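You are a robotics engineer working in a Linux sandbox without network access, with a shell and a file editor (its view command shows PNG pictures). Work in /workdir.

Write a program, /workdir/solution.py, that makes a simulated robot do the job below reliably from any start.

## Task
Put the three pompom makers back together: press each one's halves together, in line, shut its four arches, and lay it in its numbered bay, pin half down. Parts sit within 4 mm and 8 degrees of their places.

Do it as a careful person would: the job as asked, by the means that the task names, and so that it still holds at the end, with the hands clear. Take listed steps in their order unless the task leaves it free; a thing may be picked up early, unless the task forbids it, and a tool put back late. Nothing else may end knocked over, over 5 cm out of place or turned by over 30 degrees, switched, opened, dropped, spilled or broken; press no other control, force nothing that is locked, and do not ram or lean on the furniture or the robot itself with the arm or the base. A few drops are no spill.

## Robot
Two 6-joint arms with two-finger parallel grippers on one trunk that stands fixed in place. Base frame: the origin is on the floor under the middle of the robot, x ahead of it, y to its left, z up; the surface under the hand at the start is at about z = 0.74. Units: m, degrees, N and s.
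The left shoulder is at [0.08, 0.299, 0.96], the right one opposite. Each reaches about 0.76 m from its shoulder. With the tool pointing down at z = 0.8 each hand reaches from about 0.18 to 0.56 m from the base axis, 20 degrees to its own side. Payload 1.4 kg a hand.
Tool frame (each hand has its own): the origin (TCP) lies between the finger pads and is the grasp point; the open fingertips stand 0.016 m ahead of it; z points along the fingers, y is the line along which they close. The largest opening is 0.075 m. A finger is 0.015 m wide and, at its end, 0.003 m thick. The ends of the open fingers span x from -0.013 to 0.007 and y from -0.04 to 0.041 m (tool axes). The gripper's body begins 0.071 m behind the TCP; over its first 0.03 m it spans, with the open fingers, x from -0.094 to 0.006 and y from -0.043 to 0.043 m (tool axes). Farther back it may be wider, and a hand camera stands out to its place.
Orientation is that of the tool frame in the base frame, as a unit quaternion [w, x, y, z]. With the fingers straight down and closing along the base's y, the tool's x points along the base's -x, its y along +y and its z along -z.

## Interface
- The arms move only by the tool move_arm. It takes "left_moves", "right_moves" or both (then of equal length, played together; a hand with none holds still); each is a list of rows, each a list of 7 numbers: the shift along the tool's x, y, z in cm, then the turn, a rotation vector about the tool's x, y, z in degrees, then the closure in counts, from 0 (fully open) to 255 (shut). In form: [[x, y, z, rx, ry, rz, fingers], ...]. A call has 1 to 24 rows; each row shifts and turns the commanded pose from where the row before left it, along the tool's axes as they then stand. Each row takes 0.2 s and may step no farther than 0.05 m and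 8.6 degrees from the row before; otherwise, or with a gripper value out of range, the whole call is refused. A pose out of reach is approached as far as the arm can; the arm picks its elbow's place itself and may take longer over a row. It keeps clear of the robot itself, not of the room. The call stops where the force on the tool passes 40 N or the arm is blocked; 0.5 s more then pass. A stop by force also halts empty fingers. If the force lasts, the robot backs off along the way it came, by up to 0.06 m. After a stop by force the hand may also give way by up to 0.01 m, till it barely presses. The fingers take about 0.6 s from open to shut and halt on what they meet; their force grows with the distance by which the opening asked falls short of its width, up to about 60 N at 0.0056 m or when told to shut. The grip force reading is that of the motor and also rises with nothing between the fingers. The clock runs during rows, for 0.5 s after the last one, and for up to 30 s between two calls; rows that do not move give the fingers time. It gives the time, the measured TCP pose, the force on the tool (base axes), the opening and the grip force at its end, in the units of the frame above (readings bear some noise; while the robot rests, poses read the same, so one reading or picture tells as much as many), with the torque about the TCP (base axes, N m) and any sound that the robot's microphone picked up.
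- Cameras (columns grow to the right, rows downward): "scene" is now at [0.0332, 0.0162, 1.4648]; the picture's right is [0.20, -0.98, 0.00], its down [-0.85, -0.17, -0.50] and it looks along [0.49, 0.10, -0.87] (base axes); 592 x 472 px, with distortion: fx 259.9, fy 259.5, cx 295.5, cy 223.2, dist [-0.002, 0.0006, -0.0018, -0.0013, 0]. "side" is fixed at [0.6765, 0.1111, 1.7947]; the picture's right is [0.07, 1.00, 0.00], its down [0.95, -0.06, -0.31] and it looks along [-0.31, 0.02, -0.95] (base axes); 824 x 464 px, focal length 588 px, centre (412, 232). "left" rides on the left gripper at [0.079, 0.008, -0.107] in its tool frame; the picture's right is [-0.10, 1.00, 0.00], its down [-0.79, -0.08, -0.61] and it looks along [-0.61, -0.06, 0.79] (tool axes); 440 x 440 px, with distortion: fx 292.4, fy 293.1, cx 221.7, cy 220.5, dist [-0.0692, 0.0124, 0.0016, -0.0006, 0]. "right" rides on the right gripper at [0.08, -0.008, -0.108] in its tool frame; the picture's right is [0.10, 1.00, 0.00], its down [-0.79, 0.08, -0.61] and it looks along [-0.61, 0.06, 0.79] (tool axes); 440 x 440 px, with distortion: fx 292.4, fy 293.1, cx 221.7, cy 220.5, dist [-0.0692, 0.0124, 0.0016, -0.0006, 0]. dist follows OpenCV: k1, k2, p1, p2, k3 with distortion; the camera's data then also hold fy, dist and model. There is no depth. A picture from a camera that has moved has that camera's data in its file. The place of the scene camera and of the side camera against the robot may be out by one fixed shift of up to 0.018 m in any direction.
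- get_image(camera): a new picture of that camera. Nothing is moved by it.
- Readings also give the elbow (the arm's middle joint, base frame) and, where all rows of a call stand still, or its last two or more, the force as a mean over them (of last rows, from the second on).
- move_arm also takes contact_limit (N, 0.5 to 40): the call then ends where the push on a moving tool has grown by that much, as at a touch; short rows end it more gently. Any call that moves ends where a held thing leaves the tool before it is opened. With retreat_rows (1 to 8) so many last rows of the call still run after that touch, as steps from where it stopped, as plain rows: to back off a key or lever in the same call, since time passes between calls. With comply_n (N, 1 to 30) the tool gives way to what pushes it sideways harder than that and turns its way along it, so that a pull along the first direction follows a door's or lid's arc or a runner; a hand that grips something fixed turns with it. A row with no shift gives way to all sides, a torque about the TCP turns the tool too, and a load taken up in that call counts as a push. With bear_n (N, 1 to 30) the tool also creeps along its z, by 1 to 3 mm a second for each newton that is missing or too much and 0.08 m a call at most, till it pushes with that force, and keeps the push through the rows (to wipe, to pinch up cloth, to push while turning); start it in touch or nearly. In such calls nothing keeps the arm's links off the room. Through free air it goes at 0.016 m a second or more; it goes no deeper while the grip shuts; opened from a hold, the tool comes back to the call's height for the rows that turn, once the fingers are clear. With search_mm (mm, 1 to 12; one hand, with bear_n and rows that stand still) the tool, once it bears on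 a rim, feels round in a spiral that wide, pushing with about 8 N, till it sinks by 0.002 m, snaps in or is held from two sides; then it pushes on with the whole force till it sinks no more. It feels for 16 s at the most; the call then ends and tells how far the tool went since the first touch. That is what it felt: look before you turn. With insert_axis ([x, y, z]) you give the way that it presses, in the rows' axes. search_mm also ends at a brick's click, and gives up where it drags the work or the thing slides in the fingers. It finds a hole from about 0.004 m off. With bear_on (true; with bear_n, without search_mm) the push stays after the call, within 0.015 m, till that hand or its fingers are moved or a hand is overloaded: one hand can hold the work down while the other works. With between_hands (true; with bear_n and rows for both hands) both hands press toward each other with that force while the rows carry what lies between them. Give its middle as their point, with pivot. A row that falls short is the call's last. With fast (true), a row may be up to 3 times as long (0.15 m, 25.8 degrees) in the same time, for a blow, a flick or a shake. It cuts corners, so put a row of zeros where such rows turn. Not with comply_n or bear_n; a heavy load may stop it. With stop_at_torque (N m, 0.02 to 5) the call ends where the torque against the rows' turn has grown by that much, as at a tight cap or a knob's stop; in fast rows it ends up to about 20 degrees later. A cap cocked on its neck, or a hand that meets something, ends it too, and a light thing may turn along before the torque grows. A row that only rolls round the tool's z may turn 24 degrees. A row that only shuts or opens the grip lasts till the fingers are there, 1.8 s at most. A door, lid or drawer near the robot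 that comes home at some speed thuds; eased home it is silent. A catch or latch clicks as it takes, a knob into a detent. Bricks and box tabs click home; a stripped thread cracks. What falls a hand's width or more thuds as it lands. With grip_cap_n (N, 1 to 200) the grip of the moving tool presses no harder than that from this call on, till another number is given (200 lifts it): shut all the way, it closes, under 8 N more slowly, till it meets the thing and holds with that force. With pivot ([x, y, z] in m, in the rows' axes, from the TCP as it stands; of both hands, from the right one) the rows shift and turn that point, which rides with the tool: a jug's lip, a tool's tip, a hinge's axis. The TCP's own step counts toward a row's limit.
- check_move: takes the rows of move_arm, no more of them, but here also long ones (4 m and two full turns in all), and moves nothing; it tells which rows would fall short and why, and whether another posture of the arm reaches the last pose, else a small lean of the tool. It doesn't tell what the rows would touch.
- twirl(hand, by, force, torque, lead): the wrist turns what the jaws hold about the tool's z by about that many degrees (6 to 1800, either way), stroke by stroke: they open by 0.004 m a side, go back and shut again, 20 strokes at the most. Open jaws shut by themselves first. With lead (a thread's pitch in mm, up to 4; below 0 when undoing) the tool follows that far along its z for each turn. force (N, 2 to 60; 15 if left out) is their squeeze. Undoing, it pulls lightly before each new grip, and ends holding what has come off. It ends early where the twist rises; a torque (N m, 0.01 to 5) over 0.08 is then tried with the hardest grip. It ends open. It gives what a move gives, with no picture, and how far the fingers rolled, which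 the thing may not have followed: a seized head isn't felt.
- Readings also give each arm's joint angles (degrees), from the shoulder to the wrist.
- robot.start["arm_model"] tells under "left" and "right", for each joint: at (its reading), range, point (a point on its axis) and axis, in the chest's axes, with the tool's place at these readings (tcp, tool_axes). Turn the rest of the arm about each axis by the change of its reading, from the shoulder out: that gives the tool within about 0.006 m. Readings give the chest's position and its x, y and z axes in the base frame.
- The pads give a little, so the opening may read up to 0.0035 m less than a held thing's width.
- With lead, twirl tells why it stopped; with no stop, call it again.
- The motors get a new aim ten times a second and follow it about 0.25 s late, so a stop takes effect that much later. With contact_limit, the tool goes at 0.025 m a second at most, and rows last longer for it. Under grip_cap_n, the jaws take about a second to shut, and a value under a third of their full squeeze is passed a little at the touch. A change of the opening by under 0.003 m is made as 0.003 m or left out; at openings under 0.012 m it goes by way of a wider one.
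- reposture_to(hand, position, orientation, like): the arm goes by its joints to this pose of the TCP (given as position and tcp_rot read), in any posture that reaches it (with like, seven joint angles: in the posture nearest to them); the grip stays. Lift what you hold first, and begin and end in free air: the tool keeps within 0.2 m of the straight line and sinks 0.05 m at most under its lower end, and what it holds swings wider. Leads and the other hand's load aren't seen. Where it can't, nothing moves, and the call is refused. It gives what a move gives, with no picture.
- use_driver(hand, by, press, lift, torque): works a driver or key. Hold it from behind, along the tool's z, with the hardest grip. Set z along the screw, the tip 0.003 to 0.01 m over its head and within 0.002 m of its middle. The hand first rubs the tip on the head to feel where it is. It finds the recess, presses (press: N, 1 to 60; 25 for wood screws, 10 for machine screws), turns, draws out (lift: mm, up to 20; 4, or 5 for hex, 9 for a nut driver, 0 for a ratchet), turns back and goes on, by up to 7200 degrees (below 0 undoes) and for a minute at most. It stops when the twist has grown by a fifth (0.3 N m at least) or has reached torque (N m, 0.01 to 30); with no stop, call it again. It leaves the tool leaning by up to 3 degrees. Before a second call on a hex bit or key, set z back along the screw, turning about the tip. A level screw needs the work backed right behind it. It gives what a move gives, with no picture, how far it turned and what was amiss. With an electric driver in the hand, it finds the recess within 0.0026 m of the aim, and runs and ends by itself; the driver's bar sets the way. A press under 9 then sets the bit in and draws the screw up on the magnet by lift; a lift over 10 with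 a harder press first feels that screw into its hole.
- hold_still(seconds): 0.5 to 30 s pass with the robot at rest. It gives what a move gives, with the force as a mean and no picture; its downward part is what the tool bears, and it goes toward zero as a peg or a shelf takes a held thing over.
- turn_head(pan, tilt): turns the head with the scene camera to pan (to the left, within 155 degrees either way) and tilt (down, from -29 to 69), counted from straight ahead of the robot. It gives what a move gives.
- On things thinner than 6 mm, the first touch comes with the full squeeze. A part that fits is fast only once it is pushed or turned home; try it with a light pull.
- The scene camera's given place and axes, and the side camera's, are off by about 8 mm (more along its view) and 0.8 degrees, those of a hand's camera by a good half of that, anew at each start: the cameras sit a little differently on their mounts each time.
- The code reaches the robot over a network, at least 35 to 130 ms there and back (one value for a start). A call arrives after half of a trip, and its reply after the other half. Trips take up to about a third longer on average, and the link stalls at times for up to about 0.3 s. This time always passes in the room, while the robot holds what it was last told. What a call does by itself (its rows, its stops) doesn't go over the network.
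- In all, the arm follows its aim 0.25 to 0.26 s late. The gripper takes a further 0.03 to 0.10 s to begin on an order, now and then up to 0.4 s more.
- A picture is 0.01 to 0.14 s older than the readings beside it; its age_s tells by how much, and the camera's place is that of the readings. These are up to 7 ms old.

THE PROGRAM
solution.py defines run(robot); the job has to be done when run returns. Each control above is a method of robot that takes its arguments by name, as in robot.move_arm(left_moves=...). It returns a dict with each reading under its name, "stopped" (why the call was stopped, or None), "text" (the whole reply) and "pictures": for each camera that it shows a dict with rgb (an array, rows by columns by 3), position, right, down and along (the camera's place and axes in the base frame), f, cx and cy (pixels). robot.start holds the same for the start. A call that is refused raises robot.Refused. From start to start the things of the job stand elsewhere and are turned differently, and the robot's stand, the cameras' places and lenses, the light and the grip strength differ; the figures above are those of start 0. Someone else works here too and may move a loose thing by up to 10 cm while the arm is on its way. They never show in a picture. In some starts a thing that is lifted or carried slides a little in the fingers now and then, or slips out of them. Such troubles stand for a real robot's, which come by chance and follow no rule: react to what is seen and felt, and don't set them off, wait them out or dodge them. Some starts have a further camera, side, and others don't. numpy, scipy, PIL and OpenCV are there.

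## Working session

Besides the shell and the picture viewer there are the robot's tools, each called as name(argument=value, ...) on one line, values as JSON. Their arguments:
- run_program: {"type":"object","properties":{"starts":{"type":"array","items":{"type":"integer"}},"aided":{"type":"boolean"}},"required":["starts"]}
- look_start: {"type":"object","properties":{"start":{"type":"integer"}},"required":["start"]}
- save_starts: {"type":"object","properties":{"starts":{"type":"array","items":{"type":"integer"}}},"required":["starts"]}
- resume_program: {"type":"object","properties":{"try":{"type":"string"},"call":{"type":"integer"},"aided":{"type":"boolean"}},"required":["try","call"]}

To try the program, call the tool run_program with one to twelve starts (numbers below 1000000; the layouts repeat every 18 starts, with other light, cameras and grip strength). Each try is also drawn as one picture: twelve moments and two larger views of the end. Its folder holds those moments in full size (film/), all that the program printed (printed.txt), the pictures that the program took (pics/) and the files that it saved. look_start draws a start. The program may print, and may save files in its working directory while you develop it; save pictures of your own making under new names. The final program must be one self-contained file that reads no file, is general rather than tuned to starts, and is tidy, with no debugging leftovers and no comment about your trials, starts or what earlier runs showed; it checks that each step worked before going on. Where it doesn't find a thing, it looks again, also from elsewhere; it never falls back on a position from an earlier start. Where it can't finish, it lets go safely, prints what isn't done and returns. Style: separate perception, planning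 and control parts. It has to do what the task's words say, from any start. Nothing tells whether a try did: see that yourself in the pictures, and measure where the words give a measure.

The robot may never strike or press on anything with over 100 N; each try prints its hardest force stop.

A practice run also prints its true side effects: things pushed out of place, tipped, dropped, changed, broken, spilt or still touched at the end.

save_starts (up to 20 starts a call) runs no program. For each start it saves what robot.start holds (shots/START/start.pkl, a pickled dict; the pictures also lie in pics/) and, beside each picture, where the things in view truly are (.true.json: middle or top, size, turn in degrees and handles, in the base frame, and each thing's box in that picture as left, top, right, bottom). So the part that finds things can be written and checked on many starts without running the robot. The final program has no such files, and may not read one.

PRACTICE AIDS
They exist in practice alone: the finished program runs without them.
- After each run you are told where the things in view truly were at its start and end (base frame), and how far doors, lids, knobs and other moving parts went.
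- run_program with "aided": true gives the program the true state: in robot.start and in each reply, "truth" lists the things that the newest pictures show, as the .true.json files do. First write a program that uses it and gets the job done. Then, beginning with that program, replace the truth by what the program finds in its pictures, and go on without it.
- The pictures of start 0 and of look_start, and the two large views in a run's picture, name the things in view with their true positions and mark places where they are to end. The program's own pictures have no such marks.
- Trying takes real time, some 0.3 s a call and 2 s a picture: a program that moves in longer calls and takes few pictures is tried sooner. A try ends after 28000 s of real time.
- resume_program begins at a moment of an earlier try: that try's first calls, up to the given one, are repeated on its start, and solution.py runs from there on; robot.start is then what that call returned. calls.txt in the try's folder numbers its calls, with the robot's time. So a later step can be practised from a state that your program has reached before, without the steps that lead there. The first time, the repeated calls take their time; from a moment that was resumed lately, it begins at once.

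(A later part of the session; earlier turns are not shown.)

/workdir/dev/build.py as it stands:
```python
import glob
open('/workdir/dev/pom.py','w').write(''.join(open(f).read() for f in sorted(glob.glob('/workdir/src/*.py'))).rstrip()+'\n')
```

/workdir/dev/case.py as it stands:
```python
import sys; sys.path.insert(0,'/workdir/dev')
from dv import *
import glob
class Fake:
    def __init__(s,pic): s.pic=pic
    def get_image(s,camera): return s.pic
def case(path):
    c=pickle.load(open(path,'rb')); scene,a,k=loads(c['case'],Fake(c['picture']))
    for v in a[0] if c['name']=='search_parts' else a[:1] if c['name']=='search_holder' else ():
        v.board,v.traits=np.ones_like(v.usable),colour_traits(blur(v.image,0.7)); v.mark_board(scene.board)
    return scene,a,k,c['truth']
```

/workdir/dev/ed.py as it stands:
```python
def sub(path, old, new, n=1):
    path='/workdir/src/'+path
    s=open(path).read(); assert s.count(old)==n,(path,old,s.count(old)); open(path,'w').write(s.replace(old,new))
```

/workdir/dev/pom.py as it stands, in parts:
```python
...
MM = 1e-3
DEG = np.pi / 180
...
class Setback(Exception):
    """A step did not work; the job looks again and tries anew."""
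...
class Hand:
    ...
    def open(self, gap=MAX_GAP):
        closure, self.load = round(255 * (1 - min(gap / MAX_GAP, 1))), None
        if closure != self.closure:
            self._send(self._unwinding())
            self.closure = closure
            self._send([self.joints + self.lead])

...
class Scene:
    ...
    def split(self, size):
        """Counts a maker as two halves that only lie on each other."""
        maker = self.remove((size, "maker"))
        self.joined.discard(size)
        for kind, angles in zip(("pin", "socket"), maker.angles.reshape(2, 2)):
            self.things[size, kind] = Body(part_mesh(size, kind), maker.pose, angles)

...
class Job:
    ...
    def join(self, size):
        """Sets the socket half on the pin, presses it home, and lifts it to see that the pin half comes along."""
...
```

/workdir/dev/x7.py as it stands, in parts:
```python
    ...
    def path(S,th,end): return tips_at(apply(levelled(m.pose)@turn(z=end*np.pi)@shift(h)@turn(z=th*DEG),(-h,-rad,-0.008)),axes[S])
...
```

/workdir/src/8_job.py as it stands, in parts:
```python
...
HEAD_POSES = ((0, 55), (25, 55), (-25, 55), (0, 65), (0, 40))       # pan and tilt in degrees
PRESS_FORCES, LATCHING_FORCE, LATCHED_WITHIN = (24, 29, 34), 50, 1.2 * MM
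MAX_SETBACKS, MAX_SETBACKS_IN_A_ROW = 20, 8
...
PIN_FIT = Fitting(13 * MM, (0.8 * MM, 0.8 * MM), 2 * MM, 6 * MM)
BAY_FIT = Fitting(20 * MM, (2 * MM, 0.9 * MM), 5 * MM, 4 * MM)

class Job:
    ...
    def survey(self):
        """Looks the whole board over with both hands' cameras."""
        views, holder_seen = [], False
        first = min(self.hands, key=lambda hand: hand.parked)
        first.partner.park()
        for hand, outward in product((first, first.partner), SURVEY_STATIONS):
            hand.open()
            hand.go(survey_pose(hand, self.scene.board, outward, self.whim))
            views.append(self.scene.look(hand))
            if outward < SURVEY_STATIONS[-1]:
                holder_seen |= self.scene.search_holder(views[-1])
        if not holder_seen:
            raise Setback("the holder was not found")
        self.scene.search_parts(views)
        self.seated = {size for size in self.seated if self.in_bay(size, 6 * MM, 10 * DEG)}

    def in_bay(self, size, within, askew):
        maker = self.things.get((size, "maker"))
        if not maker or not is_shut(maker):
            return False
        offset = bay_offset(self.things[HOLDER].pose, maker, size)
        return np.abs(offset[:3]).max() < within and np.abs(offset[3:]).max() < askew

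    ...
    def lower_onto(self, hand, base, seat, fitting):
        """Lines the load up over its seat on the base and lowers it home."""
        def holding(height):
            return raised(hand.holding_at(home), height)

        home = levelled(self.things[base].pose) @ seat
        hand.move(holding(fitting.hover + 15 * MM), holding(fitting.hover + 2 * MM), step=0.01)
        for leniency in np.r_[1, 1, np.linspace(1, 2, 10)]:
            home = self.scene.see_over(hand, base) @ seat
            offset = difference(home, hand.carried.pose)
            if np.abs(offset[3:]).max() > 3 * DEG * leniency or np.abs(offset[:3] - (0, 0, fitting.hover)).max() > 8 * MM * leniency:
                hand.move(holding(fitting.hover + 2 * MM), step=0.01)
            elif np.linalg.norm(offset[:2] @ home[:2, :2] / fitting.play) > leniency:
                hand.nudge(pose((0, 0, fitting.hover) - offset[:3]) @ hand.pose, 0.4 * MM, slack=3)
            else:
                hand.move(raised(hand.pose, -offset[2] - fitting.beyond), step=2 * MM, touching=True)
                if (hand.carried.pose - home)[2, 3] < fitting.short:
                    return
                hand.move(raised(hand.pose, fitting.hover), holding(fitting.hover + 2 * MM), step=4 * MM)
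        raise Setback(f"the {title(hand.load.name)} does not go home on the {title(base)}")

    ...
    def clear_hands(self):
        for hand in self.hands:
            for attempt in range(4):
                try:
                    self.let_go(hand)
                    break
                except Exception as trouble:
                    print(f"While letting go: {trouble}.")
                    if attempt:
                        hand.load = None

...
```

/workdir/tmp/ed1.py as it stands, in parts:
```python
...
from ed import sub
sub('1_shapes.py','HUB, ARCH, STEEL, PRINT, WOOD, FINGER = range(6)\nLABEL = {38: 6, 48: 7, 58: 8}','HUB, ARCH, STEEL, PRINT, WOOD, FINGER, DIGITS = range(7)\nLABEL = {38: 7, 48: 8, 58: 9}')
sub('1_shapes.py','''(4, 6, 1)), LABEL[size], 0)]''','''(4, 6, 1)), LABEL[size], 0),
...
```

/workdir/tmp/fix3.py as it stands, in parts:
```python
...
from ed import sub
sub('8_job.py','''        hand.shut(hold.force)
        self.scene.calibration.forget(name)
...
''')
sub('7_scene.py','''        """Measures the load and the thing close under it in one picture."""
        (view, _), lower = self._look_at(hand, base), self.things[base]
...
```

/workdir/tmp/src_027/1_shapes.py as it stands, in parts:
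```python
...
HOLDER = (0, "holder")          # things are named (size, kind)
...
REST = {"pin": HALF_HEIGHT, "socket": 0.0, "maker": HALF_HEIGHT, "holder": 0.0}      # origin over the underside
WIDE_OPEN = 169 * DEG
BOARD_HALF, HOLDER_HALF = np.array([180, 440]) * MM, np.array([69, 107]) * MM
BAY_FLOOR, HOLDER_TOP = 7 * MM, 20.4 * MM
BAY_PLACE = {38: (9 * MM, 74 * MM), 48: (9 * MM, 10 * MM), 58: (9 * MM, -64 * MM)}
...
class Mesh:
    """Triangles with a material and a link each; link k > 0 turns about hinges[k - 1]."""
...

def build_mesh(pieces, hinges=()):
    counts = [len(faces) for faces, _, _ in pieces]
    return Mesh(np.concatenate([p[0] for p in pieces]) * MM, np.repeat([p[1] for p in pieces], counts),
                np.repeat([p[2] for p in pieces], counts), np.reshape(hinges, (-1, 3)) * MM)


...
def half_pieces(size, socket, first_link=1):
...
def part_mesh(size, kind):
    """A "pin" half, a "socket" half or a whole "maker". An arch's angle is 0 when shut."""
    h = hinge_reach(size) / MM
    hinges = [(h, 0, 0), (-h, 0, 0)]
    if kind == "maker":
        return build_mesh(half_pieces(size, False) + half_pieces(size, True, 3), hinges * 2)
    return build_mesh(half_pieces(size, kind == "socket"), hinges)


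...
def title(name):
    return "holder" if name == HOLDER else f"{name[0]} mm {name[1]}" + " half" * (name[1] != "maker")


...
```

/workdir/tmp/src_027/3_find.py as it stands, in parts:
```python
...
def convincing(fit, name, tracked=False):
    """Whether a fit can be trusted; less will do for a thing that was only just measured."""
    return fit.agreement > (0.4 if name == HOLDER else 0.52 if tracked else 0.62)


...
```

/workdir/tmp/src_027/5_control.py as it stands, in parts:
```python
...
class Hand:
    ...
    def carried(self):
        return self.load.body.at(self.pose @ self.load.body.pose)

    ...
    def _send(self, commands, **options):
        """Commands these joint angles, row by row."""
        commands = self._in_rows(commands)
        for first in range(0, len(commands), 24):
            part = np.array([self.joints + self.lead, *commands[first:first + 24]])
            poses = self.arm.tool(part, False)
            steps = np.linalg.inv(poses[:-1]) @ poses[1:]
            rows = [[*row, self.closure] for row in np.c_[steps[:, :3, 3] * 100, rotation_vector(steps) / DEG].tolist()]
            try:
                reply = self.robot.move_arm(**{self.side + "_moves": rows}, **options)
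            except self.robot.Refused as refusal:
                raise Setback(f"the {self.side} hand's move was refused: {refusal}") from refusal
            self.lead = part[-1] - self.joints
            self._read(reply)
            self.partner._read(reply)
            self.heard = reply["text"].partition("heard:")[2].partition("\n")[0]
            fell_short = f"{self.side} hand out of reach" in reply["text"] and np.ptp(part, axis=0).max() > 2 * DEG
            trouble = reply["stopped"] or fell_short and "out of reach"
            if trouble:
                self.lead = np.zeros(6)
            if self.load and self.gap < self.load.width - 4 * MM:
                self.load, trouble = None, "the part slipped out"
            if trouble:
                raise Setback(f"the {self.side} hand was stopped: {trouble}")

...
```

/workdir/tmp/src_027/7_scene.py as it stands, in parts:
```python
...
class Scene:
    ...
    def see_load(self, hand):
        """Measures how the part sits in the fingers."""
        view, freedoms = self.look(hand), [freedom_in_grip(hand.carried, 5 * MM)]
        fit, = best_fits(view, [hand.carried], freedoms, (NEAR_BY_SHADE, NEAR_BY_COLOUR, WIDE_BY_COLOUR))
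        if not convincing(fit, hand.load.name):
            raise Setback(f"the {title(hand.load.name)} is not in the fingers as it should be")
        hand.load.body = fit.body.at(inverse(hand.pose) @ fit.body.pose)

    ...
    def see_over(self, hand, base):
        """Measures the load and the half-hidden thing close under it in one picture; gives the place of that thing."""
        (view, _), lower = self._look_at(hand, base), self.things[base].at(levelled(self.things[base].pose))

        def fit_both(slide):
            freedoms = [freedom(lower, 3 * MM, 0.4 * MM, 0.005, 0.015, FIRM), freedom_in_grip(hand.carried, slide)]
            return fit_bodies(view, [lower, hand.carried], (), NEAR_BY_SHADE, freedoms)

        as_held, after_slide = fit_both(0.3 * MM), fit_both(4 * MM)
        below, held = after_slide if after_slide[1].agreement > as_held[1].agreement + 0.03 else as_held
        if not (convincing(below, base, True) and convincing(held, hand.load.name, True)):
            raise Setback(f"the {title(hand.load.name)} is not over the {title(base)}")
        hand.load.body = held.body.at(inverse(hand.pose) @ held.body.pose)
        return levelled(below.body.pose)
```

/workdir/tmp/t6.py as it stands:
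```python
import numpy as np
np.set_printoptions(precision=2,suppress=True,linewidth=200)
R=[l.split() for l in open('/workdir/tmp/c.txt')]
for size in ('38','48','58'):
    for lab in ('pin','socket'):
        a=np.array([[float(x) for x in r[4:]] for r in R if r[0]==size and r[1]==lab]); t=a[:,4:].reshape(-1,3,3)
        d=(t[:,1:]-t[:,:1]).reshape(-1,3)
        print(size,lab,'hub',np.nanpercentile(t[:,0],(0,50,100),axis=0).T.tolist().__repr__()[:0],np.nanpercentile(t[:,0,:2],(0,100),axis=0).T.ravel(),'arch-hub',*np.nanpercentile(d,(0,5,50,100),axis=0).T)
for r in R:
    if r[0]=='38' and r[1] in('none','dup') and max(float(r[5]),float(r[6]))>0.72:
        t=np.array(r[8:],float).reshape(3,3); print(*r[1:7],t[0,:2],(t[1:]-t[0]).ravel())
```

```bash
cd /workdir; cat /tmp/bash_jobs.1000/6e3ac2d8aecb/rc 2>/dev/null; cat tmp/a.txt tmp/b.txt; ps aux | grep t6.py | head; free -m
```

```text
0
025_start105 p40 | [-2.8  0.4  1.9] 0.73 | [-2.1  0.1  1.6] 0.73 | [-1.3 -0.2  1.4] 0.73 | [-0.6 -0.5  1.1] 0.73
025_start105 p39 | [-2.5  0.6  1.5] 0.79 | [-1.7  0.3  1.2] 0.79 | [-0.9  0.1  1. ] 0.79 | [-0.2 -0.2  0.7] 0.79
025_start110 p22 | [-0.5  0.   1.6] 0.83 | [ 0.1 -0.   1.1] 0.83 | [ 0.9 -0.1  0.6] 0.83 | [ 1.5 -0.1  0.1] 0.83
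025_start110 p21 | [-0.9 -0.1  1.7] 0.82 | [-0.2 -0.1  1.2] 0.83 | [ 0.5 -0.2  0.7] 0.83 | [ 1.2 -0.2  0.2] 0.83
025_start112 p28 | [ 0.6 -0.1  0.4] 0.48 | [ 1.2 -0.4  0. ] 0.48 | [ 1.9 -0.7 -0.4] 0.48 | [ 2.6 -1.  -0.8] 0.49
025_start112 p28 | [0.2 0.1 0.9] 0.48 | [ 0.9 -0.2  0.5] 0.47 | [ 1.6 -0.5  0.1] 0.47 | [ 2.3 -0.8 -0.3] 0.47
025_start113 p3 | [ 0.3 -0.5  2.1] 0.70 | [ 0.8 -0.6  1.4] 0.70 | [ 1.3 -0.6  0.7] 0.70 | [ 1.8 -0.6 -0. ] 0.70
025_start113 p3 | [ 0.  -0.2  2.2] 0.69 | [ 0.5 -0.3  1.5] 0.69 | [ 1.1 -0.3  0.8] 0.69 | [ 1.6 -0.3  0. ] 0.69
025_start116 p39 | [-0.5 -0.6  1.2] 0.69 | [-0.1 -0.6  1.1] 0.70 | [ 0.7 -0.6  0.8] 0.71 | [ 1.4 -0.5  0.5] 0.71
025_start120 p36 | [-1.1 -0.8  1.2] 0.72 | [-0.5 -1.   1. ] 0.72 | [ 0.3 -1.1  0.7] 0.72 | [ 1.1 -1.2  0.4] 0.72
025_start120 p36 | [-0.9 -0.3  1.2] 0.70 | [-0.2 -0.4  1. ] 0.71 | [ 0.4 -0.5  0.7] 0.71 | [ 1.4 -0.6  0.4] 0.70
026_start114 p29 | [-1.  -0.3  3. ] 0.81 | [-0.3 -0.5  2.5] 0.81 | [ 0.4 -0.8  2.1] 0.81 | [ 1.2 -1.   1.6] 0.81
026_start114 p27 | [-1.7  0.4  1.5] 0.81 | [-1.   0.2  1. ] 0.81 | [-0.3 -0.1  0.6] 0.81 | [ 0.4 -0.3  0.1] 0.81
026_start121 p34 | [-2.2  0.1  1.3] 0.82 | [-1.3 -0.2  1. ] 0.82 | [-0.4 -0.4  0.6] 0.82 | [ 0.3 -0.6  0.2] 0.82
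026_start121 p35 | [-2.9  0.1  1.9] 0.81 | [-2.1 -0.1  1.5] 0.81 | [-1.3 -0.3  1.2] 0.82 | [-0.4 -0.5  0.8] 0.82
026_start124 p11 | [-0.5 -0.4  2.1] 0.78 | [ 0.1 -0.4  1.5] 0.79 | [ 0.7 -0.4  0.9] 0.79 | [ 1.3 -0.5  0.2] 0.79
026_start124 p10 | [-0.9  0.3  2.5] 0.79 | [-0.3  0.2  1.9] 0.79 | [0.3 0.2 1.3] 0.79 | [0.9 0.2 0.6] 0.79
026_start126 p11 | [-0.8 -0.1  1.4] 0.77 | [-0.2 -0.1  0.7] 0.77 | [ 0.4 -0.1  0. ] 0.77 | [ 1.  -0.2 -0.7] 0.78
026_start126 p11 | [-0.6 -0.1  2. ] 0.76 | [ 0.  -0.1  1.4] 0.76 | [ 0.6 -0.1  0.7] 0.76 | [ 1.2 -0.1  0. ] 0.76
027_start109 p30 | [-0.6 -0.9  0.9] 0.80 | [ 0.1 -1.2  0.5] 0.80 | [ 0.9 -1.4  0. ] 0.80 | [ 1.5 -1.6 -0.4] 0.80
027_start109 p29 | [-0.6 -0.8  0.9] 0.82 | [ 0.1 -1.   0.5] 0.82 | [ 0.8 -1.3  0. ] 0.82 | [ 1.5 -1.5 -0.4] 0.82
027_start115 p29 | [-0.4  0.5  0.8] 0.62 | [0.1 0.  0.4] 0.63 | [ 0.6 -0.4 -0. ] 0.62 | [ 1.1 -0.8 -0.4] 0.63
027_start115 p28 | [-0.7  1.3  1.3] 0.68 | [-0.3  0.9  0.9] 0.71 | [0.3 0.4 0.4] 0.67 | [ 0.9 -0.  -0. ] 0.67
027_start117 p23 | [-2.2  3.7  5.1] 0.54 | [-1.6  3.2  4.5] 0.54 | [-1.1  2.7  4. ] 0.54 | [-0.6  2.2  3.4] 0.55
027_start117 p23 | [-3.1  5.3  5.5] 0.54 | [-2.6  4.9  5. ] 0.54 | [-2.1  4.5  4.5] 0.54 | [-1.5  4.   3.8] 0.55
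027_start118 p22 | [-1.  -0.1  2.1] 0.84 | [-0.3 -0.2  1.6] 0.84 | [ 0.5 -0.2  1. ] 0.84 | [ 1.2 -0.3  0.5] 0.84
027_start118 p21 | [-1.4  0.1  2. ] 0.81 | [-0.6  0.   1.5] 0.81 | [ 0.1 -0.   0.9] 0.81 | [ 0.9 -0.1  0.4] 0.81
027_start125 p41 | [-2.1 -1.4  1.4] 0.76 | [-1.3 -1.2  1.1] 0.76 | [-0.5 -0.9  0.9] 0.76 | [ 0.2 -0.6  0.6] 0.77
027_start125 p40 | [-2.2 -1.5  1. ] 0.77 | [-1.4 -1.2  0.7] 0.77 | [-0.6 -0.9  0.5] 0.77 | [ 0.1 -0.6  0.2] 0.77
027_start140 p27 | [-3.   1.1  2.6] 0.81 | [-2.2  0.9  2.1] 0.81 | [-1.5  0.6  1.6] 0.81 | [-0.8  0.4  1.2] 0.81
027_start140 p29 | [-2.8  1.3  1.5] 0.81 | [-2.1  1.1  1.1] 0.81 | [-1.4  0.8  0.7] 0.81 | [-0.6  0.5  0.2] 0.81
38 1 31 [-0.92 -0.05  1.52  7.73] [1.04 1.31 1.07 1.02]
38 1.006 31 [-0.26 -0.12  1.12  7.74] [0.99 1.21 1.03 1.01]
38 1.012 31 [ 0.39 -0.27  0.7   7.74] [0.97 1.11 1.   1.03]
38 1.018 31 [ 1.1  -0.46  0.24  7.75] [0.95 1.01 0.98 1.02]
48 1 31 [-0.02 -1.04  0.73  7.81] [0.81 1.72 1.71 0.7 ]
48 1.006 31 [ 0.52 -0.75  0.33  7.82] [0.84 1.59 1.94 0.67]
48 1.012 31 [ 1.06 -0.54 -0.13  7.83] [0.8  1.52 1.89 0.69]
48 1.018 31 [ 1.61 -0.18 -0.63  7.83] [0.79 1.54 1.96 0.67]
58 1 31 [ 0.05 -0.74  0.23  7.99] [0.53 0.33 0.45 0.36]
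58 1.006 31 [ 0.6  -0.36 -0.19  7.99] [0.53 0.52 0.51 0.36]
58 1.012 31 [ 1.22  0.11 -0.64  7.99] [0.54 0.8  0.59 0.36]
58 1.018 31 [ 1.88  0.56 -1.12  8.  ] [0.56 1.09 0.67 0.36]
agent    17457  0.0  0.0   4320  2616 ?        S    23:44   0:00 grep t6.py
               total        used        free      shared  buff/cache   available
Mem:            3984         361        3494          13         366        3623
Swap:              0           0           0
```

```bash
cd /workdir; grep -n "def convincing" -A14 src/3_find.py; grep -n "def freedom" -A8 src/2_fit.py; grep -n "^NEAR_BY\|^WIDE_BY\|^FAR_BY" src/*.py; python - <<'EOF'
import glob,re,collections,numpy as np
np.set_printoptions(precision=2,suppress=True,linewidth=170)
R=collections.defaultdict(list)
for d in sorted(glob.glob('/workdir/runs/02[5-7]*')):
    try: L=open(d+'/log.txt').read().split('\n')
    except OSError: continue
    for l in L:
        m=re.search(r' (load|locate) ([lr]) (\w+) (FAILED )?\(',l)
        if m:
            a=[float(x) for x in re.findall(r'(?:\) |; )(\d\.\d\d)\[',l)]
            if a: R[m[1],m[3]].append((max(a),d[-3:],l.split()[0],bool(m[4])))
for k in sorted(R):
    v=sorted(R[k]); a=np.array([x[0] for x in v]); print(k,len(v),np.percentile(a,[10,50]),' '.join(f"{x[0]:.2f}@{x[1]}{x[2]}{'F' if x[3] else ''}" for x in v[:6]))
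EOF
```

```text
210:def convincing(fit, name, tracked=False):
211-    """Whether a fit can be trusted; less will do for a thing that was only just measured."""
212-    return fit.agreement > (0.4 if name == HOLDER else 0.52 if tracked else 0.62)
213-
214-
215-def sight(top, name, guess, still=(), **limits):
216-    """A sighting of the named thing close to a guess, or None; in doubt, a second view is asked."""
217-    sightings = []
218-    for view in top.best_views(guess)[:2]:
219-        try:
220-            schedules = [NEAR_BY_SHADE, NEAR_BY_COLOUR] + [WIDE_BY_COLOUR] * (name == HOLDER)
221-            fit, = best_fits(view, [guess], [freedom(guess, **limits)], schedules, still, 0.86)
222-            evidence = name != HOLDER and ColourEvidence(view, name[0], top.known)
223-            fit = evidence.corrected(fit) if evidence and not still else fit
224-        except Setback:
251:def freedom(body, slide=0.015, rise=0.015, tilt=0.08, spin=0.08, swing=0.2):
252-    """How far a body and its arches may be from a guess."""
253-    return np.r_[slide, slide, rise, tilt, tilt, spin, [swing] * len(body.angles)]
254-
255-
256-def fit_bodies(view, guesses, still=(), stages=WIDE_BY_SHADE, freedoms=None):
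257-    """Moves the guessed bodies, as far as their freedoms allow, till their rendering matches the view."""
258-    freedoms = freedoms or [freedom(body) for body in guesses]
259-    stiffness, ends = np.concatenate(freedoms) ** -2.0, np.cumsum([len(f) for f in freedoms])
src/2_fit.py:9:NEAR_BY_COLOUR = ((3, 6, False), (2, 4, False), (1, 10, True))
src/2_fit.py:10:WIDE_BY_COLOUR = ((6, 6, False),) + NEAR_BY_COLOUR
src/2_fit.py:11:FAR_BY_COLOUR = ((10, 6, False),) + WIDE_BY_COLOUR
src/2_fit.py:12:NEAR_BY_SHADE = ((3, 4, True), (2, 3, True), (1, 10, True))
src/2_fit.py:13:WIDE_BY_SHADE = ((6, 6, True), (3, 6, True), (2, 4, True), (1, 10, True))
('load', 'm38') 42 [0.63 0.74] 0.57@113#156F 0.59@105#173F 0.61@140#160F 0.62@110#206F 0.63@140#212 0.64@116#308
('load', 'm48') 39 [0.75 0.77] 0.63@113#352 0.71@115#86 0.73@105#307 0.74@140#489 0.75@112#452 0.75@115#93
('load', 'm58') 33 [0.74 0.78] 0.70@112#337 0.73@125#393 0.74@105#522 0.74@113#494 0.75@112#279 0.76@115#242
('load', 'p38') 44 [0.88 0.9 ] 0.76@125#35 0.78@125#35 0.87@118#33 0.87@118#35 0.88@118#35 0.88@118#37
('load', 'p48') 38 [0.84 0.87] 0.83@113#260 0.83@117#33 0.83@117#34 0.84@113#257 0.84@116#36 0.84@116#38
('load', 'p58') 34 [0.83 0.86] 0.80@125#353 0.81@140#738 0.83@113#399 0.83@115#200 0.83@117#364 0.83@125#355
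('load', 's38') 21 [0.66 0.75] 0.65@120#58 0.65@137#57 0.66@140#58 0.67@129#53 0.70@140#54 0.73@117#224
('load', 's48') 29 [0.74 0.77] 0.73@112#51 0.73@112#53 0.73@140#486 0.74@112#395 0.74@114#247 0.74@117#57
('load', 's58') 16 [0.76 0.78] 0.74@115#222 0.76@117#385 0.76@124#228 0.77@112#256 0.77@118#366 0.77@125#376
('locate', 'H') 54 [0.83 0.88] 0.43@140#988 0.78@140#1032 0.78@140#624 0.80@140#861 0.81@116#310 0.83@117#309
('locate', 'm38') 219 [0.75 0.8 ] 0.36@140#318F 0.60@126#152F 0.66@113#211 0.68@112#209 0.71@105#161 0.71@115#594
('locate', 'm48') 147 [0.79 0.82] 0.75@112#535 0.76@105#390 0.76@117#147 0.77@115#173 0.77@117#171 0.77@140#974
('locate', 'm58') 125 [0.79 0.84] 0.75@105#551 0.75@113#510 0.76@112#348 0.76@140#885 0.77@112#290 0.77@115#321
('locate', 'p38') 95 [0.89 0.93] 0.44@115#24F 0.45@115#24F 0.77@110#44F 0.86@124#56 0.87@105#60 0.88@125#61
('locate', 'p48') 78 [0.88 0.91] 0.85@120#215 0.86@117#25 0.86@117#25 0.87@105#289 0.87@113#282 0.87@116#24
('locate', 'p58') 67 [0.88 0.91] 0.85@116#377 0.86@115#224 0.86@125#378 0.87@117#353 0.87@124#230 0.87@140#724
('locate', 's38') 46 [0.81 0.85] 0.67@118#50F 0.75@137#50 0.80@105#50 0.80@120#48 0.81@120#46 0.81@140#47
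('locate', 's48') 62 [0.81 0.85] 0.25@114#219F 0.34@112#24F 0.41@116#52F 0.53@140#364F 0.80@112#388 0.81@112#431
('locate', 's58') 34 [0.82 0.85] 0.52@109#400F 0.80@115#215 0.81@112#248 0.82@105#434 0.82@117#379 0.82@121#441
```

```bash
cd /workdir; grep -A7 "ROUTE m38" runs/025_start112/log.txt | grep -c . ; grep -E " over " runs/02[5-7]*/log.txt | python -c "
import sys,re
out=[]
for l in sys.stdin:
    m=re.search(r'\[\[(.*?)\]\]',l)
    if m:
        a=eval('[['+m[1].replace('np.float32','').replace('np.float64','')+']]')
        if len(a)==2: out.append((min(max(a[0][1],a[1][1]),9),min(a[0][0],a[1][0]),l.split(':')[0][5:17],l.split(':')[1].split()[0],'bay' in l))
out.sort(); print([o for o in out[:14]])
out.sort(key=lambda o:o[1]); print([o for o in out if o[4]][:5]); print([o for o in out if not o[4]][:8])
"
```

```text
8
[(0.49, 0.19, '027_start140', '#1035', True), (0.61, 0.73, '025_start112', '#403', False), (0.63, 0.75, '027_start140', '#409', False), (0.64, 0.72, '025_start112', '#198', True), (0.64, 0.74, '027_start140', '#404', False), (0.66, 0.85, '027_start140', '#419', False), (0.67, 0.72, '025_start112', '#203', True), (0.67, 0.73, '027_start140', '#432', False), (0.67, 0.74, '027_start140', '#414', False), (0.67, 0.8, '027_start140', '#424', False), (0.68, 0.66, '027_start140', '#437', False), (0.68, 0.71, '025_start112', '#194', True), (0.68, 0.79, '026_start140', '#83', False), (0.68, 0.81, '025_start113', '#205', True)]
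[(0.49, 0.19, '027_start140', '#1035', True), (0.73, 0.2, '027_start140', '#295', True), (0.77, 0.32, '027_start140', '#991', True), (0.83, 0.66, '027_start140', '#635', True), (0.83, 0.67, '027_start140', '#645', True)]
[(0.74, 0.63, '027_start109', '#436', False), (0.74, 0.64, '027_start109', '#433', False), (0.68, 0.66, '027_start140', '#437', False), (0.7, 0.66, '027_start140', '#440', False), (0.73, 0.67, '027_start117', '#396', False), (0.74, 0.67, '026_start124', '#386', False), (0.72, 0.68, '026_start140', '#106', False), (0.73, 0.68, '026_start124', '#381', False)]
```

```bash
cd /workdir; cat > /tmp/ed2.py <<'EOF'
import sys; sys.path.insert(0,'/workdir/dev')
from ed import sub
sub('1_shapes.py','''WIDE_OPEN = 169 * DEG
''','''WIDE_OPEN = 169 * DEG
APPARENT = {38: 1.012, 48: 1.003, 58: 1.0}      # the brighter the plastic, the larger it looks
''')
sub('1_shapes.py','''def build_mesh(pieces, hinges=()):
    counts = [len(faces) for faces, _, _ in pieces]
    return Mesh(np.concatenate([p[0] for p in pieces]) * MM, np.repeat([p[1] for p in pieces], counts),
                np.repeat([p[2] for p in pieces], counts), np.reshape(hinges, (-1, 3)) * MM)
''','''def build_mesh(pieces, hinges=(), scale=1.0):
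    counts = [len(faces) for faces, _, _ in pieces]
    return Mesh(np.concatenate([p[0] for p in pieces]) * scale * MM, np.repeat([p[1] for p in pieces], counts),
                np.repeat([p[2] for p in pieces], counts), np.reshape(hinges, (-1, 3)) * scale * MM)
''')
sub('1_shapes.py','half_pieces(size, True, 3), hinges * 2)','half_pieces(size, True, 3), hinges * 2, APPARENT[size])')
sub('1_shapes.py','half_pieces(size, kind == "socket"), hinges)','half_pieces(size, kind == "socket"), hinges, APPARENT[size])')
sub('3_find.py','(0.4 if name == HOLDER else 0.52 if tracked else 0.62)','(0.4 if name == HOLDER else 0.5 if tracked else 0.62)')
sub('7_scene.py','''        if not convincing(fit, hand.load.name):
            raise Setback(f"the {title(hand.load.name)} is not in''','''        if not convincing(fit, hand.load.name, tracked=True):
            raise Setback(f"the {title(hand.load.name)} is not in''')
sub('7_scene.py','''convincing(below, base, True) and convincing(held, hand.load.name, True)''','''convincing(below, base, tracked=True) and convincing(held, hand.load.name, tracked=True)''')
sub('5_control.py','''            if trouble:
                self.lead = np.zeros(6)
''','''            if trouble:
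                self.lead = np.zeros(6)
            if reply["stopped"]:
                self.partner.lead = np.zeros(6)
''')
sub('8_job.py','(24, 29, 34), 50','(24, 29), 50')
sub('8_job.py','(2 * MM, 0.9 * MM), 5 * MM','(1.4 * MM, 0.9 * MM), 5 * MM')
sub('8_job.py','''                if (hand.carried.pose - home)[2, 3] < fitting.short:
''','''                if (hand.carried.pose - home)[2, 3] < fitting.short or "snap" in hand.heard:
''')
sub('8_job.py','''self.in_bay(size, 6 * MM, 10 * DEG)}''','''self.in_bay(size, (9 * MM, 9 * MM, 6 * MM), 10 * DEG)}''')
sub('8_job.py','''return np.abs(offset[:3]).max() < within and''','''return (np.abs(offset[:3]) < within).all() and''')
sub('8_job.py','''            for attempt in range(4):''','''            for attempt in range(6):''')
sub('8_job.py','''                    if attempt:
''','''                    if attempt >= 3:
''')
EOF
python /tmp/ed2.py; python dev/build.py; grep -n "stopped\|blocked" runs/027_start140/calls_full.txt | head -5 | cut -c1-600
```

```text
1:#1 get_image {'camera': 'left'} stopped=None
3:#2 move_arm {'right_moves': 9} stopped=None
25:#3 get_image {'camera': 'right'} stopped=None
27:#4 turn_head {'pan': 0, 'tilt': 55} stopped=None
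48:#5 get_image {'camera': 'scene'} stopped=None
```

run_program(starts=[140,138,141,129,143,134], aided=true)

```text
start 140: the program ran to its end; ended at 1028 s after 561 calls; force stops 0; side effects: none; picture: runs/029_start140/film.png
truly, at the start (base frame, m): pin half middle [0.452, 0.174, 0.762], turned -129.0 degrees; pin half middle [0.581, 0.377, 0.762], turned 11.0 degrees; pin half middle [0.521, 0.282, 0.762], turned 6.0 degrees; socket half middle [0.534, -0.423, 0.757], turned 93.0 degrees; socket half middle [0.571, -0.153, 0.757], turned -172.0 degrees; socket half middle [0.582, -0.245, 0.757], turned -169.0 degrees; white first upper arch middle [0.532, -0.368, 0.759], turned to 166.0 degrees (shut 0.0, open 180.0); white second upper arch middle [0.538, -0.477, 0.749], turned to 171.0 degrees (shut 0.0, open 180.0); blue first upper arch middle [0.508, -0.263, 0.754], turned to 170.0 degrees (shut 0.0, open 180.0); blue second lower arch middle [0.446, 0.271, 0.761], turned to 170.0 degrees (shut 0.0, open 180.0); teal second lower arch middle [0.517, 0.363, 0.76], turned to 169.0 degrees (shut 0.0, open 180.0); teal first upper arch middle [0.506, -0.163, 0.754], turned to 168.0 degrees (shut 0.0, open 180.0); white second lower arch middle [0.487, 0.217, 0.76], turned to 168.0 degrees (shut 0.0, open 180.0); pompom kit box middle [0.444, -0.759, 0.758], turned 3.0 degrees; white first lower arch middle [0.418, 0.131, 0.76], turned to 172.0 degrees (shut 0.0, open 180.0)
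truly, at the end (base frame, m): pin half middle [0.641, 0.09, 0.77], turned -2.0 degrees; pin half middle [0.64, 0.027, 0.77], turned -1.0 degrees; pin half middle [0.639, -0.044, 0.77], turned -2.0 degrees; socket half middle [0.641, 0.09, 0.782], turned 178.0 degrees; socket half middle [0.64, 0.027, 0.782], turned 179.0 degrees; socket half middle [0.639, -0.044, 0.782], turned 178.0 degrees; pompom kit box middle [0.444, -0.759, 0.758], turned 3.0 degrees
truly, parts that move: white first upper arch turns from 0 (shut) to 180 (open) degrees: 166 at the start, -0 to 166 on the way, 0 at the end; white second upper arch turns from 0 (shut) to 180 (open) degrees: 171 at the start, -0 to 171.3 on the way, 0 at the end; blue first upper arch turns from 0 (shut) to 180 (open) degrees: 170 at the start, -0 to 170 on the way, -0 at the end; blue second lower arch turns from 0 (shut) to 180 (open) degrees: 170 at the start, -0 to 170 on the way, 0 at the end; teal second lower arch turns from 0 (shut) to 180 (open) degrees: 169 at the start, -0 to 169 on the way, 0 at the end; teal first upper arch turns from 0 (shut) to 180 (open) degrees: 168 at the start, -0 to 168 on the way, -0 at the end; white second lower arch turns from 0 (shut) to 180 (open) degrees: 168 at the start, -0 to 168 on the way, 0 at the end; white first lower arch turns from 0 (shut) to 180 (open) degrees: 172 at the start, 0 to 172 on the way, 0 at the end
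#153 Looking again, because a place is out of reach.
#561 The 38 mm maker lies shut in its bay.
#561 The 48 mm maker lies shut in its bay.
#561 The 58 mm maker lies shut in its bay.
cpu 180 s, 561 calls, 982 s real, clock 1028, rss 352 MB

start 138: the program ran to its end; ended at 1008 s after 551 calls; force stops 0; side effects: none; picture: runs/029_start138/film.png
truly, at the start (base frame, m): pin half middle [0.465, 0.092, 0.762], turned -120.0 degrees; pin half middle [0.559, 0.473, 0.76], turned 35.0 degrees; pin half middle [0.481, 0.273, 0.762], turned -120.0 degrees; socket half middle [0.486, -0.415, 0.757], turned 22.0 degrees; socket half middle [0.464, -0.343, 0.757], turned -179.0 degrees; socket half middle [0.611, -0.244, 0.757], turned 19.0 degrees; white second upper arch middle [0.436, -0.437, 0.754], turned to 171.0 degrees (shut 0.0, open 180.0); teal first upper arch middle [0.399, -0.345, 0.754], turned to 168.0 degrees (shut 0.0, open 180.0); teal second lower arch middle [0.506, 0.434, 0.765], turned to 169.0 degrees (shut 0.0, open 180.0); blue second lower arch middle [0.516, 0.34, 0.761], turned to 170.0 degrees (shut 0.0, open 180.0); white first upper arch middle [0.538, -0.395, 0.754], turned to 166.0 degrees (shut 0.0, open 180.0); teal second upper arch middle [0.529, -0.339, 0.754], turned to 170.0 degrees (shut 0.0, open 180.0); blue first lower arch middle [0.444, 0.207, 0.761], turned to 168.0 degrees (shut 0.0, open 180.0); blue second upper arch middle [0.54, -0.27, 0.754], turned to 169.0 degrees (shut 0.0, open 180.0); pompom kit box middle [0.444, -0.759, 0.758], turned 3.0 degrees; teal first lower arch middle [0.611, 0.511, 0.751], turned to 170.0 degrees (shut 0.0, open 180.0)
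truly, at the end (base frame, m): pin half middle [0.641, 0.091, 0.77], turned 0.0 degrees; pin half middle [0.639, 0.029, 0.77], turned 0.0 degrees; pin half middle [0.64, -0.045, 0.77], turned -2.0 degrees; socket half middle [0.641, 0.091, 0.782], turned -179.0 degrees; socket half middle [0.639, 0.029, 0.782], turned -179.0 degrees; socket half middle [0.64, -0.045, 0.782], turned -1.0 degrees; pompom kit box middle [0.444, -0.759, 0.758], turned 3.0 degrees
truly, parts that move: white second upper arch turns from 0 (shut) to 180 (open) degrees: 171 at the start, -0 to 171 on the way, 0 at the end; teal first upper arch turns from 0 (shut) to 180 (open) degrees: 168 at the start, 0 to 168 on the way, 0 at the end; teal second lower arch turns from 0 (shut) to 180 (open) degrees: 169 at the start, -0 to 169 on the way, 0 at the end; blue second lower arch turns from 0 (shut) to 180 (open) degrees: 170 at the start, -0 to 170 on the way, 0 at the end; white first upper arch turns from 0 (shut) to 180 (open) degrees: 166 at the start, 0 to 166 on the way, 0 at the end; teal second upper arch turns from 0 (shut) to 180 (open) degrees: 170 at the start, -0 to 170 on the way, 0 at the end; blue first lower arch turns from 0 (shut) to 180 (open) degrees: 168 at the start, -0 to 168 on the way, 0 at the end; blue second upper arch turns from 0 (shut) to 180 (open) degrees: 169 at the start, 0 to 169 on the way, 0 at the end
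#18 Looking again, because not all parts were found.
#551 The 38 mm maker lies shut in its bay.
#551 The 48 mm maker lies shut in its bay.
#551 The 58 mm maker lies shut in its bay.
cpu 206 s, 551 calls, 1025 s real, clock 1008, rss 327 MB

start 141: the program ran to its end; ended at 1079 s after 549 calls; force stops 0; side effects: none; picture: runs/029_start141/film.png
truly, at the start (base frame, m): pin half middle [0.484, 0.021, 0.762], turned 95.0 degrees; pin half middle [0.557, 0.393, 0.762], turned 154.0 degrees; pin half middle [0.504, 0.277, 0.762], turned -161.0 degrees; socket half middle [0.54, -0.458, 0.757], turned 162.0 degrees; socket half middle [0.49, -0.221, 0.757], turned 16.0 degrees; socket half middle [0.521, -0.288, 0.757], turned 4.0 degrees; blue first lower arch middle [0.433, 0.251, 0.761], turned to 168.0 degrees (shut 0.0, open 180.0); white first lower arch middle [0.478, 0.076, 0.76], turned to 172.0 degrees (shut 0.0, open 180.0); white first upper arch middle [0.488, -0.44, 0.754], turned to 166.0 degrees (shut 0.0, open 180.0); blue second upper arch middle [0.446, -0.296, 0.754], turned to 169.0 degrees (shut 0.0, open 180.0); blue second lower arch middle [0.575, 0.304, 0.761], turned to 170.0 degrees (shut 0.0, open 180.0); teal second upper arch middle [0.428, -0.241, 0.754], turned to 170.0 degrees (shut 0.0, open 180.0); white second lower arch middle [0.488, -0.034, 0.76], turned to 168.0 degrees (shut 0.0, open 180.0); teal first lower arch middle [0.497, 0.42, 0.76], turned to 170.0 degrees (shut 0.0, open 180.0); work board middle [0.536, -0.03, 0.744], turned -90.0 degrees; teal second lower arch middle [0.616, 0.366, 0.76], turned to 169.0 degrees (shut 0.0, open 180.0)
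truly, at the end (base frame, m): pin half middle [0.641, 0.041, 0.77], turned -179.0 degrees; pin half middle [0.64, -0.022, 0.77], turned 179.0 degrees; pin half middle [0.639, -0.095, 0.77], turned 180.0 degrees; socket half middle [0.641, 0.041, 0.782], turned -179.0 degrees; socket half middle [0.64, -0.022, 0.782], turned -1.0 degrees; socket half middle [0.639, -0.095, 0.782], turned 0.0 degrees; pompom kit box middle [0.444, -0.809, 0.758], turned 3.0 degrees
truly, parts that move: blue first lower arch turns from 0 (shut) to 180 (open) degrees: 168 at the start, -0 to 168 on the way, -0 at the end; white first lower arch turns from 0 (shut) to 180 (open) degrees: 172 at the start, -0 to 172 on the way, 0 at the end; white first upper arch turns from 0 (shut) to 180 (open) degrees: 166 at the start, 0 to 166 on the way, 0 at the end; blue second upper arch turns from 0 (shut) to 180 (open) degrees: 169 at the start, 0 to 169 on the way, 0 at the end; blue second lower arch turns from 0 (shut) to 180 (open) degrees: 170 at the start, -0 to 170 on the way, -0 at the end; teal second upper arch turns from 0 (shut) to 180 (open) degrees: 170 at the start, 0 to 170 on the way, 0 at the end; white second lower arch turns from 0 (shut) to 180 (open) degrees: 168 at the start, 0 to 168 on the way, 0 at the end; teal first lower arch turns from 0 (shut) to 180 (open) degrees: 170 at the start, -0 to 170.1 on the way, 0 at the end
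#140 Looking again, because a place is out of reach.
#549 The 38 mm maker lies shut in its bay.
#549 The 48 mm maker lies shut in its bay.
#549 The 58 mm maker lies shut in its bay.
cpu 162 s, 549 calls, 992 s real, clock 1079, rss 352 MB

start 129: the program ran to its end; ended at 957 s after 500 calls; force stops 0; side effects: none; picture: runs/029_start129/film.png
truly, at the start (base frame, m): pin half middle [0.436, 0.08, 0.762], turned 83.0 degrees; pin half middle [0.601, 0.445, 0.762], turned -135.0 degrees; pin half middle [0.48, 0.328, 0.762], turned -38.0 degrees; socket half middle [0.544, -0.364, 0.757], turned -174.0 degrees; socket half middle [0.452, -0.087, 0.757], turned 157.0 degrees; socket half middle [0.508, -0.257, 0.757], turned 149.0 degrees; white first upper arch middle [0.489, -0.369, 0.754], turned to 166.0 degrees (shut 0.0, open 180.0); white first lower arch middle [0.441, 0.135, 0.76], turned to 172.0 degrees (shut 0.0, open 180.0); white second lower arch middle [0.43, 0.025, 0.76], turned to 168.0 degrees (shut 0.0, open 180.0); blue first upper arch middle [0.442, -0.22, 0.754], turned to 170.0 degrees (shut 0.0, open 180.0); blue second lower arch middle [0.418, 0.372, 0.761], turned to 170.0 degrees (shut 0.0, open 180.0); teal first upper arch middle [0.392, -0.062, 0.754], turned to 168.0 degrees (shut 0.0, open 180.0); blue second upper arch middle [0.574, -0.294, 0.754], turned to 169.0 degrees (shut 0.0, open 180.0); blue first lower arch middle [0.541, 0.283, 0.761], turned to 168.0 degrees (shut 0.0, open 180.0); white second upper arch middle [0.599, -0.357, 0.754], turned to 171.0 degrees (shut 0.0, open 180.0); pompom kit box middle [0.444, -0.709, 0.758], turned 3.0 degrees
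truly, at the end (base frame, m): pin half middle [0.64, 0.143, 0.77], turned -179.0 degrees; pin half middle [0.641, 0.077, 0.77], turned 180.0 degrees; pin half middle [0.641, 0.003, 0.77], turned 0.0 degrees; socket half middle [0.64, 0.143, 0.782], turned 1.0 degrees; socket half middle [0.641, 0.077, 0.782], turned 180.0 degrees; socket half middle [0.641, 0.003, 0.782], turned 180.0 degrees; pompom kit box middle [0.444, -0.709, 0.758], turned 3.0 degrees
truly, parts that move: white first upper arch turns from 0 (shut) to 180 (open) degrees: 166 at the start, -0 to 166 on the way, 0 at the end; white first lower arch turns from 0 (shut) to 180 (open) degrees: 172 at the start, -0 to 172 on the way, 0 at the end; white second lower arch turns from 0 (shut) to 180 (open) degrees: 168 at the start, -0 to 168 on the way, 0 at the end; blue first upper arch turns from 0 (shut) to 180 (open) degrees: 170 at the start, -0 to 170.3 on the way, -0 at the end; blue second lower arch turns from 0 (shut) to 180 (open) degrees: 170 at the start, -0 to 170 on the way, 0 at the end; teal first upper arch turns from 0 (shut) to 180 (open) degrees: 168 at the start, -0 to 168 on the way, 0 at the end; blue second upper arch turns from 0 (shut) to 180 (open) degrees: 169 at the start, -0 to 169 on the way, 0 at the end; blue first lower arch turns from 0 (shut) to 180 (open) degrees: 168 at the start, 0 to 168 on the way, 0 at the end
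#500 The 38 mm maker lies shut in its bay.
#500 The 48 mm maker lies shut in its bay.
#500 The 58 mm maker lies shut in its bay.
cpu 157 s, 500 calls, 897 s real, clock 957, rss 344 MB

start 143: the program ran to its end; ended at 600 s after 330 calls; force stops 0; side effects: none; picture: runs/029_start143/film.png
truly, at the start (base frame, m): pin half middle [0.471, -0.031, 0.762], turned 146.0 degrees; pin half middle [0.584, 0.271, 0.762], turned 176.0 degrees; pin half middle [0.521, 0.132, 0.762], turned 6.0 degrees; socket half middle [0.469, -0.532, 0.757], turned -157.0 degrees; socket half middle [0.477, -0.195, 0.757], turned 110.0 degrees; socket half middle [0.538, -0.381, 0.757], turned 36.0 degrees; white first upper arch middle [0.418, -0.553, 0.754], turned to 166.0 degrees (shut 0.0, open 180.0); blue second upper arch middle [0.478, -0.427, 0.754], turned to 169.0 degrees (shut 0.0, open 180.0); white second upper arch middle [0.519, -0.509, 0.754], turned to 171.0 degrees (shut 0.0, open 180.0); teal first lower arch middle [0.519, 0.274, 0.76], turned to 170.0 degrees (shut 0.0, open 180.0); teal second upper arch middle [0.502, -0.256, 0.754], turned to 170.0 degrees (shut 0.0, open 180.0); blue second lower arch middle [0.446, 0.121, 0.761], turned to 170.0 degrees (shut 0.0, open 180.0)
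truly, at the end (base frame, m): pin half middle [0.429, -0.231, 0.762], turned 119.0 degrees; pin half middle [0.64, -0.122, 0.77], turned 180.0 degrees; pin half middle [0.521, 0.132, 0.762], turned 6.0 degrees; socket half middle [0.429, -0.231, 0.774], turned -61.0 degrees; socket half middle [0.64, -0.122, 0.782], turned 180.0 degrees; socket half middle [0.538, -0.381, 0.757], turned 36.0 degrees; blue second upper arch middle [0.478, -0.427, 0.754], turned to 169.0 degrees (shut 0.0, open 180.0); white first upper arch middle [0.454, -0.279, 0.771], turned to 166.1 degrees (shut 0.0, open 180.0); white second lower arch middle [0.456, -0.279, 0.76], turned to 168.0 degrees (shut 0.0, open 180.0); white second upper arch middle [0.401, -0.183, 0.771], turned to 170.9 degrees (shut 0.0, open 180.0); white first lower arch middle [0.4, -0.184, 0.76], turned to 172.0 degrees (shut 0.0, open 180.0); blue first upper arch middle [0.598, -0.334, 0.754], turned to 170.0 degrees (shut 0.0, open 180.0); blue second lower arch middle [0.446, 0.121, 0.761], turned to 170.0 degrees (shut 0.0, open 180.0)
truly, parts that move: white first upper arch turns from 0 (shut) to 180 (open) degrees: 166 at the start, 166 to 166.1 on the way, 166.1 at the end; blue second upper arch turns from 0 (shut) to 180 (open) degrees: 169 at the start, 169 to 169 on the way, 169 at the end; white second upper arch turns from 0 (shut) to 180 (open) degrees: 171 at the start, 170.9 to 171 on the way, 170.9 at the end; teal first lower arch turns from 0 (shut) to 180 (open) degrees: 170 at the start, -0 to 170 on the way, 0 at the end; teal second upper arch turns from 0 (shut) to 180 (open) degrees: 170 at the start, -0 to 170 on the way, -0 at the end; blue second lower arch turns from 0 (shut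) to 180 (open) degrees: 170 at the start, 170 to 170 on the way, 170 at the end; white first lower arch turns from 0 (shut) to 180 (open) degrees: 172 at the start, 172 to 172 on the way, 172 at the end; white second lower arch turns from 0 (shut) to 180 (open) degrees: 168 at the start, 168 to 168 on the way, 168 at the end
#5 Looking again, because a place is out of reach.
#7 Looking again, because a place is out of reach.
#9 Looking again, because a place is out of reach.
#93 Looking again, because the 38 mm pin half is not where it was.
#104 Looking again, because a place is out of reach.
#106 Looking again, because a place is out of reach.
#311 Looking again, because a place is out of reach.
#314 Looking again, because a place is out of reach.
#316 Looking again, because a place is out of reach.
#318 Looking again, because a place is out of reach.
#320 Looking again, because a place is out of reach.
#322 Looking again, because a place is out of reach.
#324 Looking again, because a place is out of reach.
#326 Looking again, because a place is out of reach.
#330 The 38 mm maker is NOT done.
#330 The 48 mm maker lies shut in its bay.
#330 The 58 mm maker is NOT done.
cpu 140 s, 330 calls, 584 s real, clock 600, rss 363 MB

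start 134: the program ran to its end; ended at 993 s after 528 calls; force stops 0; side effects: none; picture: runs/029_start134/film.png
truly, at the start (base frame, m): pin half middle [0.581, 0.292, 0.762], turned -13.0 degrees; pin half middle [0.599, 0.182, 0.762], turned 168.0 degrees; pin half middle [0.517, 0.076, 0.762], turned -166.0 degrees; socket half middle [0.522, -0.569, 0.757], turned -60.0 degrees; socket half middle [0.482, -0.224, 0.757], turned 107.0 degrees; socket half middle [0.565, -0.469, 0.757], turned -28.0 degrees; blue first lower arch middle [0.444, 0.056, 0.761], turned to 168.0 degrees (shut 0.0, open 180.0); teal first lower arch middle [0.535, 0.194, 0.76], turned to 170.0 degrees (shut 0.0, open 180.0); blue second upper arch middle [0.497, -0.435, 0.754], turned to 169.0 degrees (shut 0.0, open 180.0); white second upper arch middle [0.493, -0.522, 0.754], turned to 171.0 degrees (shut 0.0, open 180.0); white second lower arch middle [0.527, 0.305, 0.76], turned to 168.0 degrees (shut 0.0, open 180.0); blue second lower arch middle [0.59, 0.097, 0.761], turned to 170.0 degrees (shut 0.0, open 180.0); teal second upper arch middle [0.503, -0.286, 0.754], turned to 170.0 degrees (shut 0.0, open 180.0); white first upper arch middle [0.549, -0.617, 0.754], turned to 166.0 degrees (shut 0.0, open 180.0); teal first upper arch middle [0.462, -0.162, 0.754], turned to 168.0 degrees (shut 0.0, open 180.0); teal second lower arch middle [0.663, 0.17, 0.76], turned to 169.0 degrees (shut 0.0, open 180.0)
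truly, at the end (base frame, m): pin half middle [0.639, -0.057, 0.77], turned -180.0 degrees; pin half middle [0.638, -0.122, 0.77], turned 180.0 degrees; pin half middle [0.639, -0.196, 0.77], turned 179.0 degrees; socket half middle [0.639, -0.057, 0.782], turned 0.0 degrees; socket half middle [0.638, -0.122, 0.782], turned 179.0 degrees; socket half middle [0.639, -0.196, 0.782], turned -1.0 degrees
truly, parts that move: blue first lower arch turns from 0 (shut) to 180 (open) degrees: 168 at the start, -0 to 168 on the way, 0 at the end; teal first lower arch turns from 0 (shut) to 180 (open) degrees: 170 at the start, -0 to 170 on the way, 0 at the end; blue second upper arch turns from 0 (shut) to 180 (open) degrees: 169 at the start, -0 to 169.1 on the way, 0 at the end; white second upper arch turns from 0 (shut) to 180 (open) degrees: 171 at the start, -0 to 171 on the way, 0 at the end; white second lower arch turns from 0 (shut) to 180 (open) degrees: 168 at the start, -0 to 168.1 on the way, 0 at the end; blue second lower arch turns from 0 (shut) to 180 (open) degrees: 170 at the start, 0 to 170 on the way, 0 at the end; teal second upper arch turns from 0 (shut) to 180 (open) degrees: 170 at the start, -0 to 170 on the way, 0 at the end; white first upper arch turns from 0 (shut) to 180 (open) degrees: 166 at the start, 0 to 166 on the way, 0 at the end
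#151 Looking again, because a place is out of reach.
#154 Looking again, because a place is out of reach.
#156 Looking again, because a place is out of reach.
#349 Looking again, because a place is out of reach.
#352 Looking again, because a place is out of reach.
#354 Looking again, because a place is out of reach.
#504 Looking again, because a place is out of reach.
#507 Looking again, because a place is out of reach.
#509 Looking again, because a place is out of reach.
#528 The 38 mm maker lies shut in its bay.
#528 The 48 mm maker lies shut in its bay.
#528 The 58 mm maker lies shut in its bay.
cpu 157 s, 528 calls, 974 s real, clock 993, rss 385 MB
```

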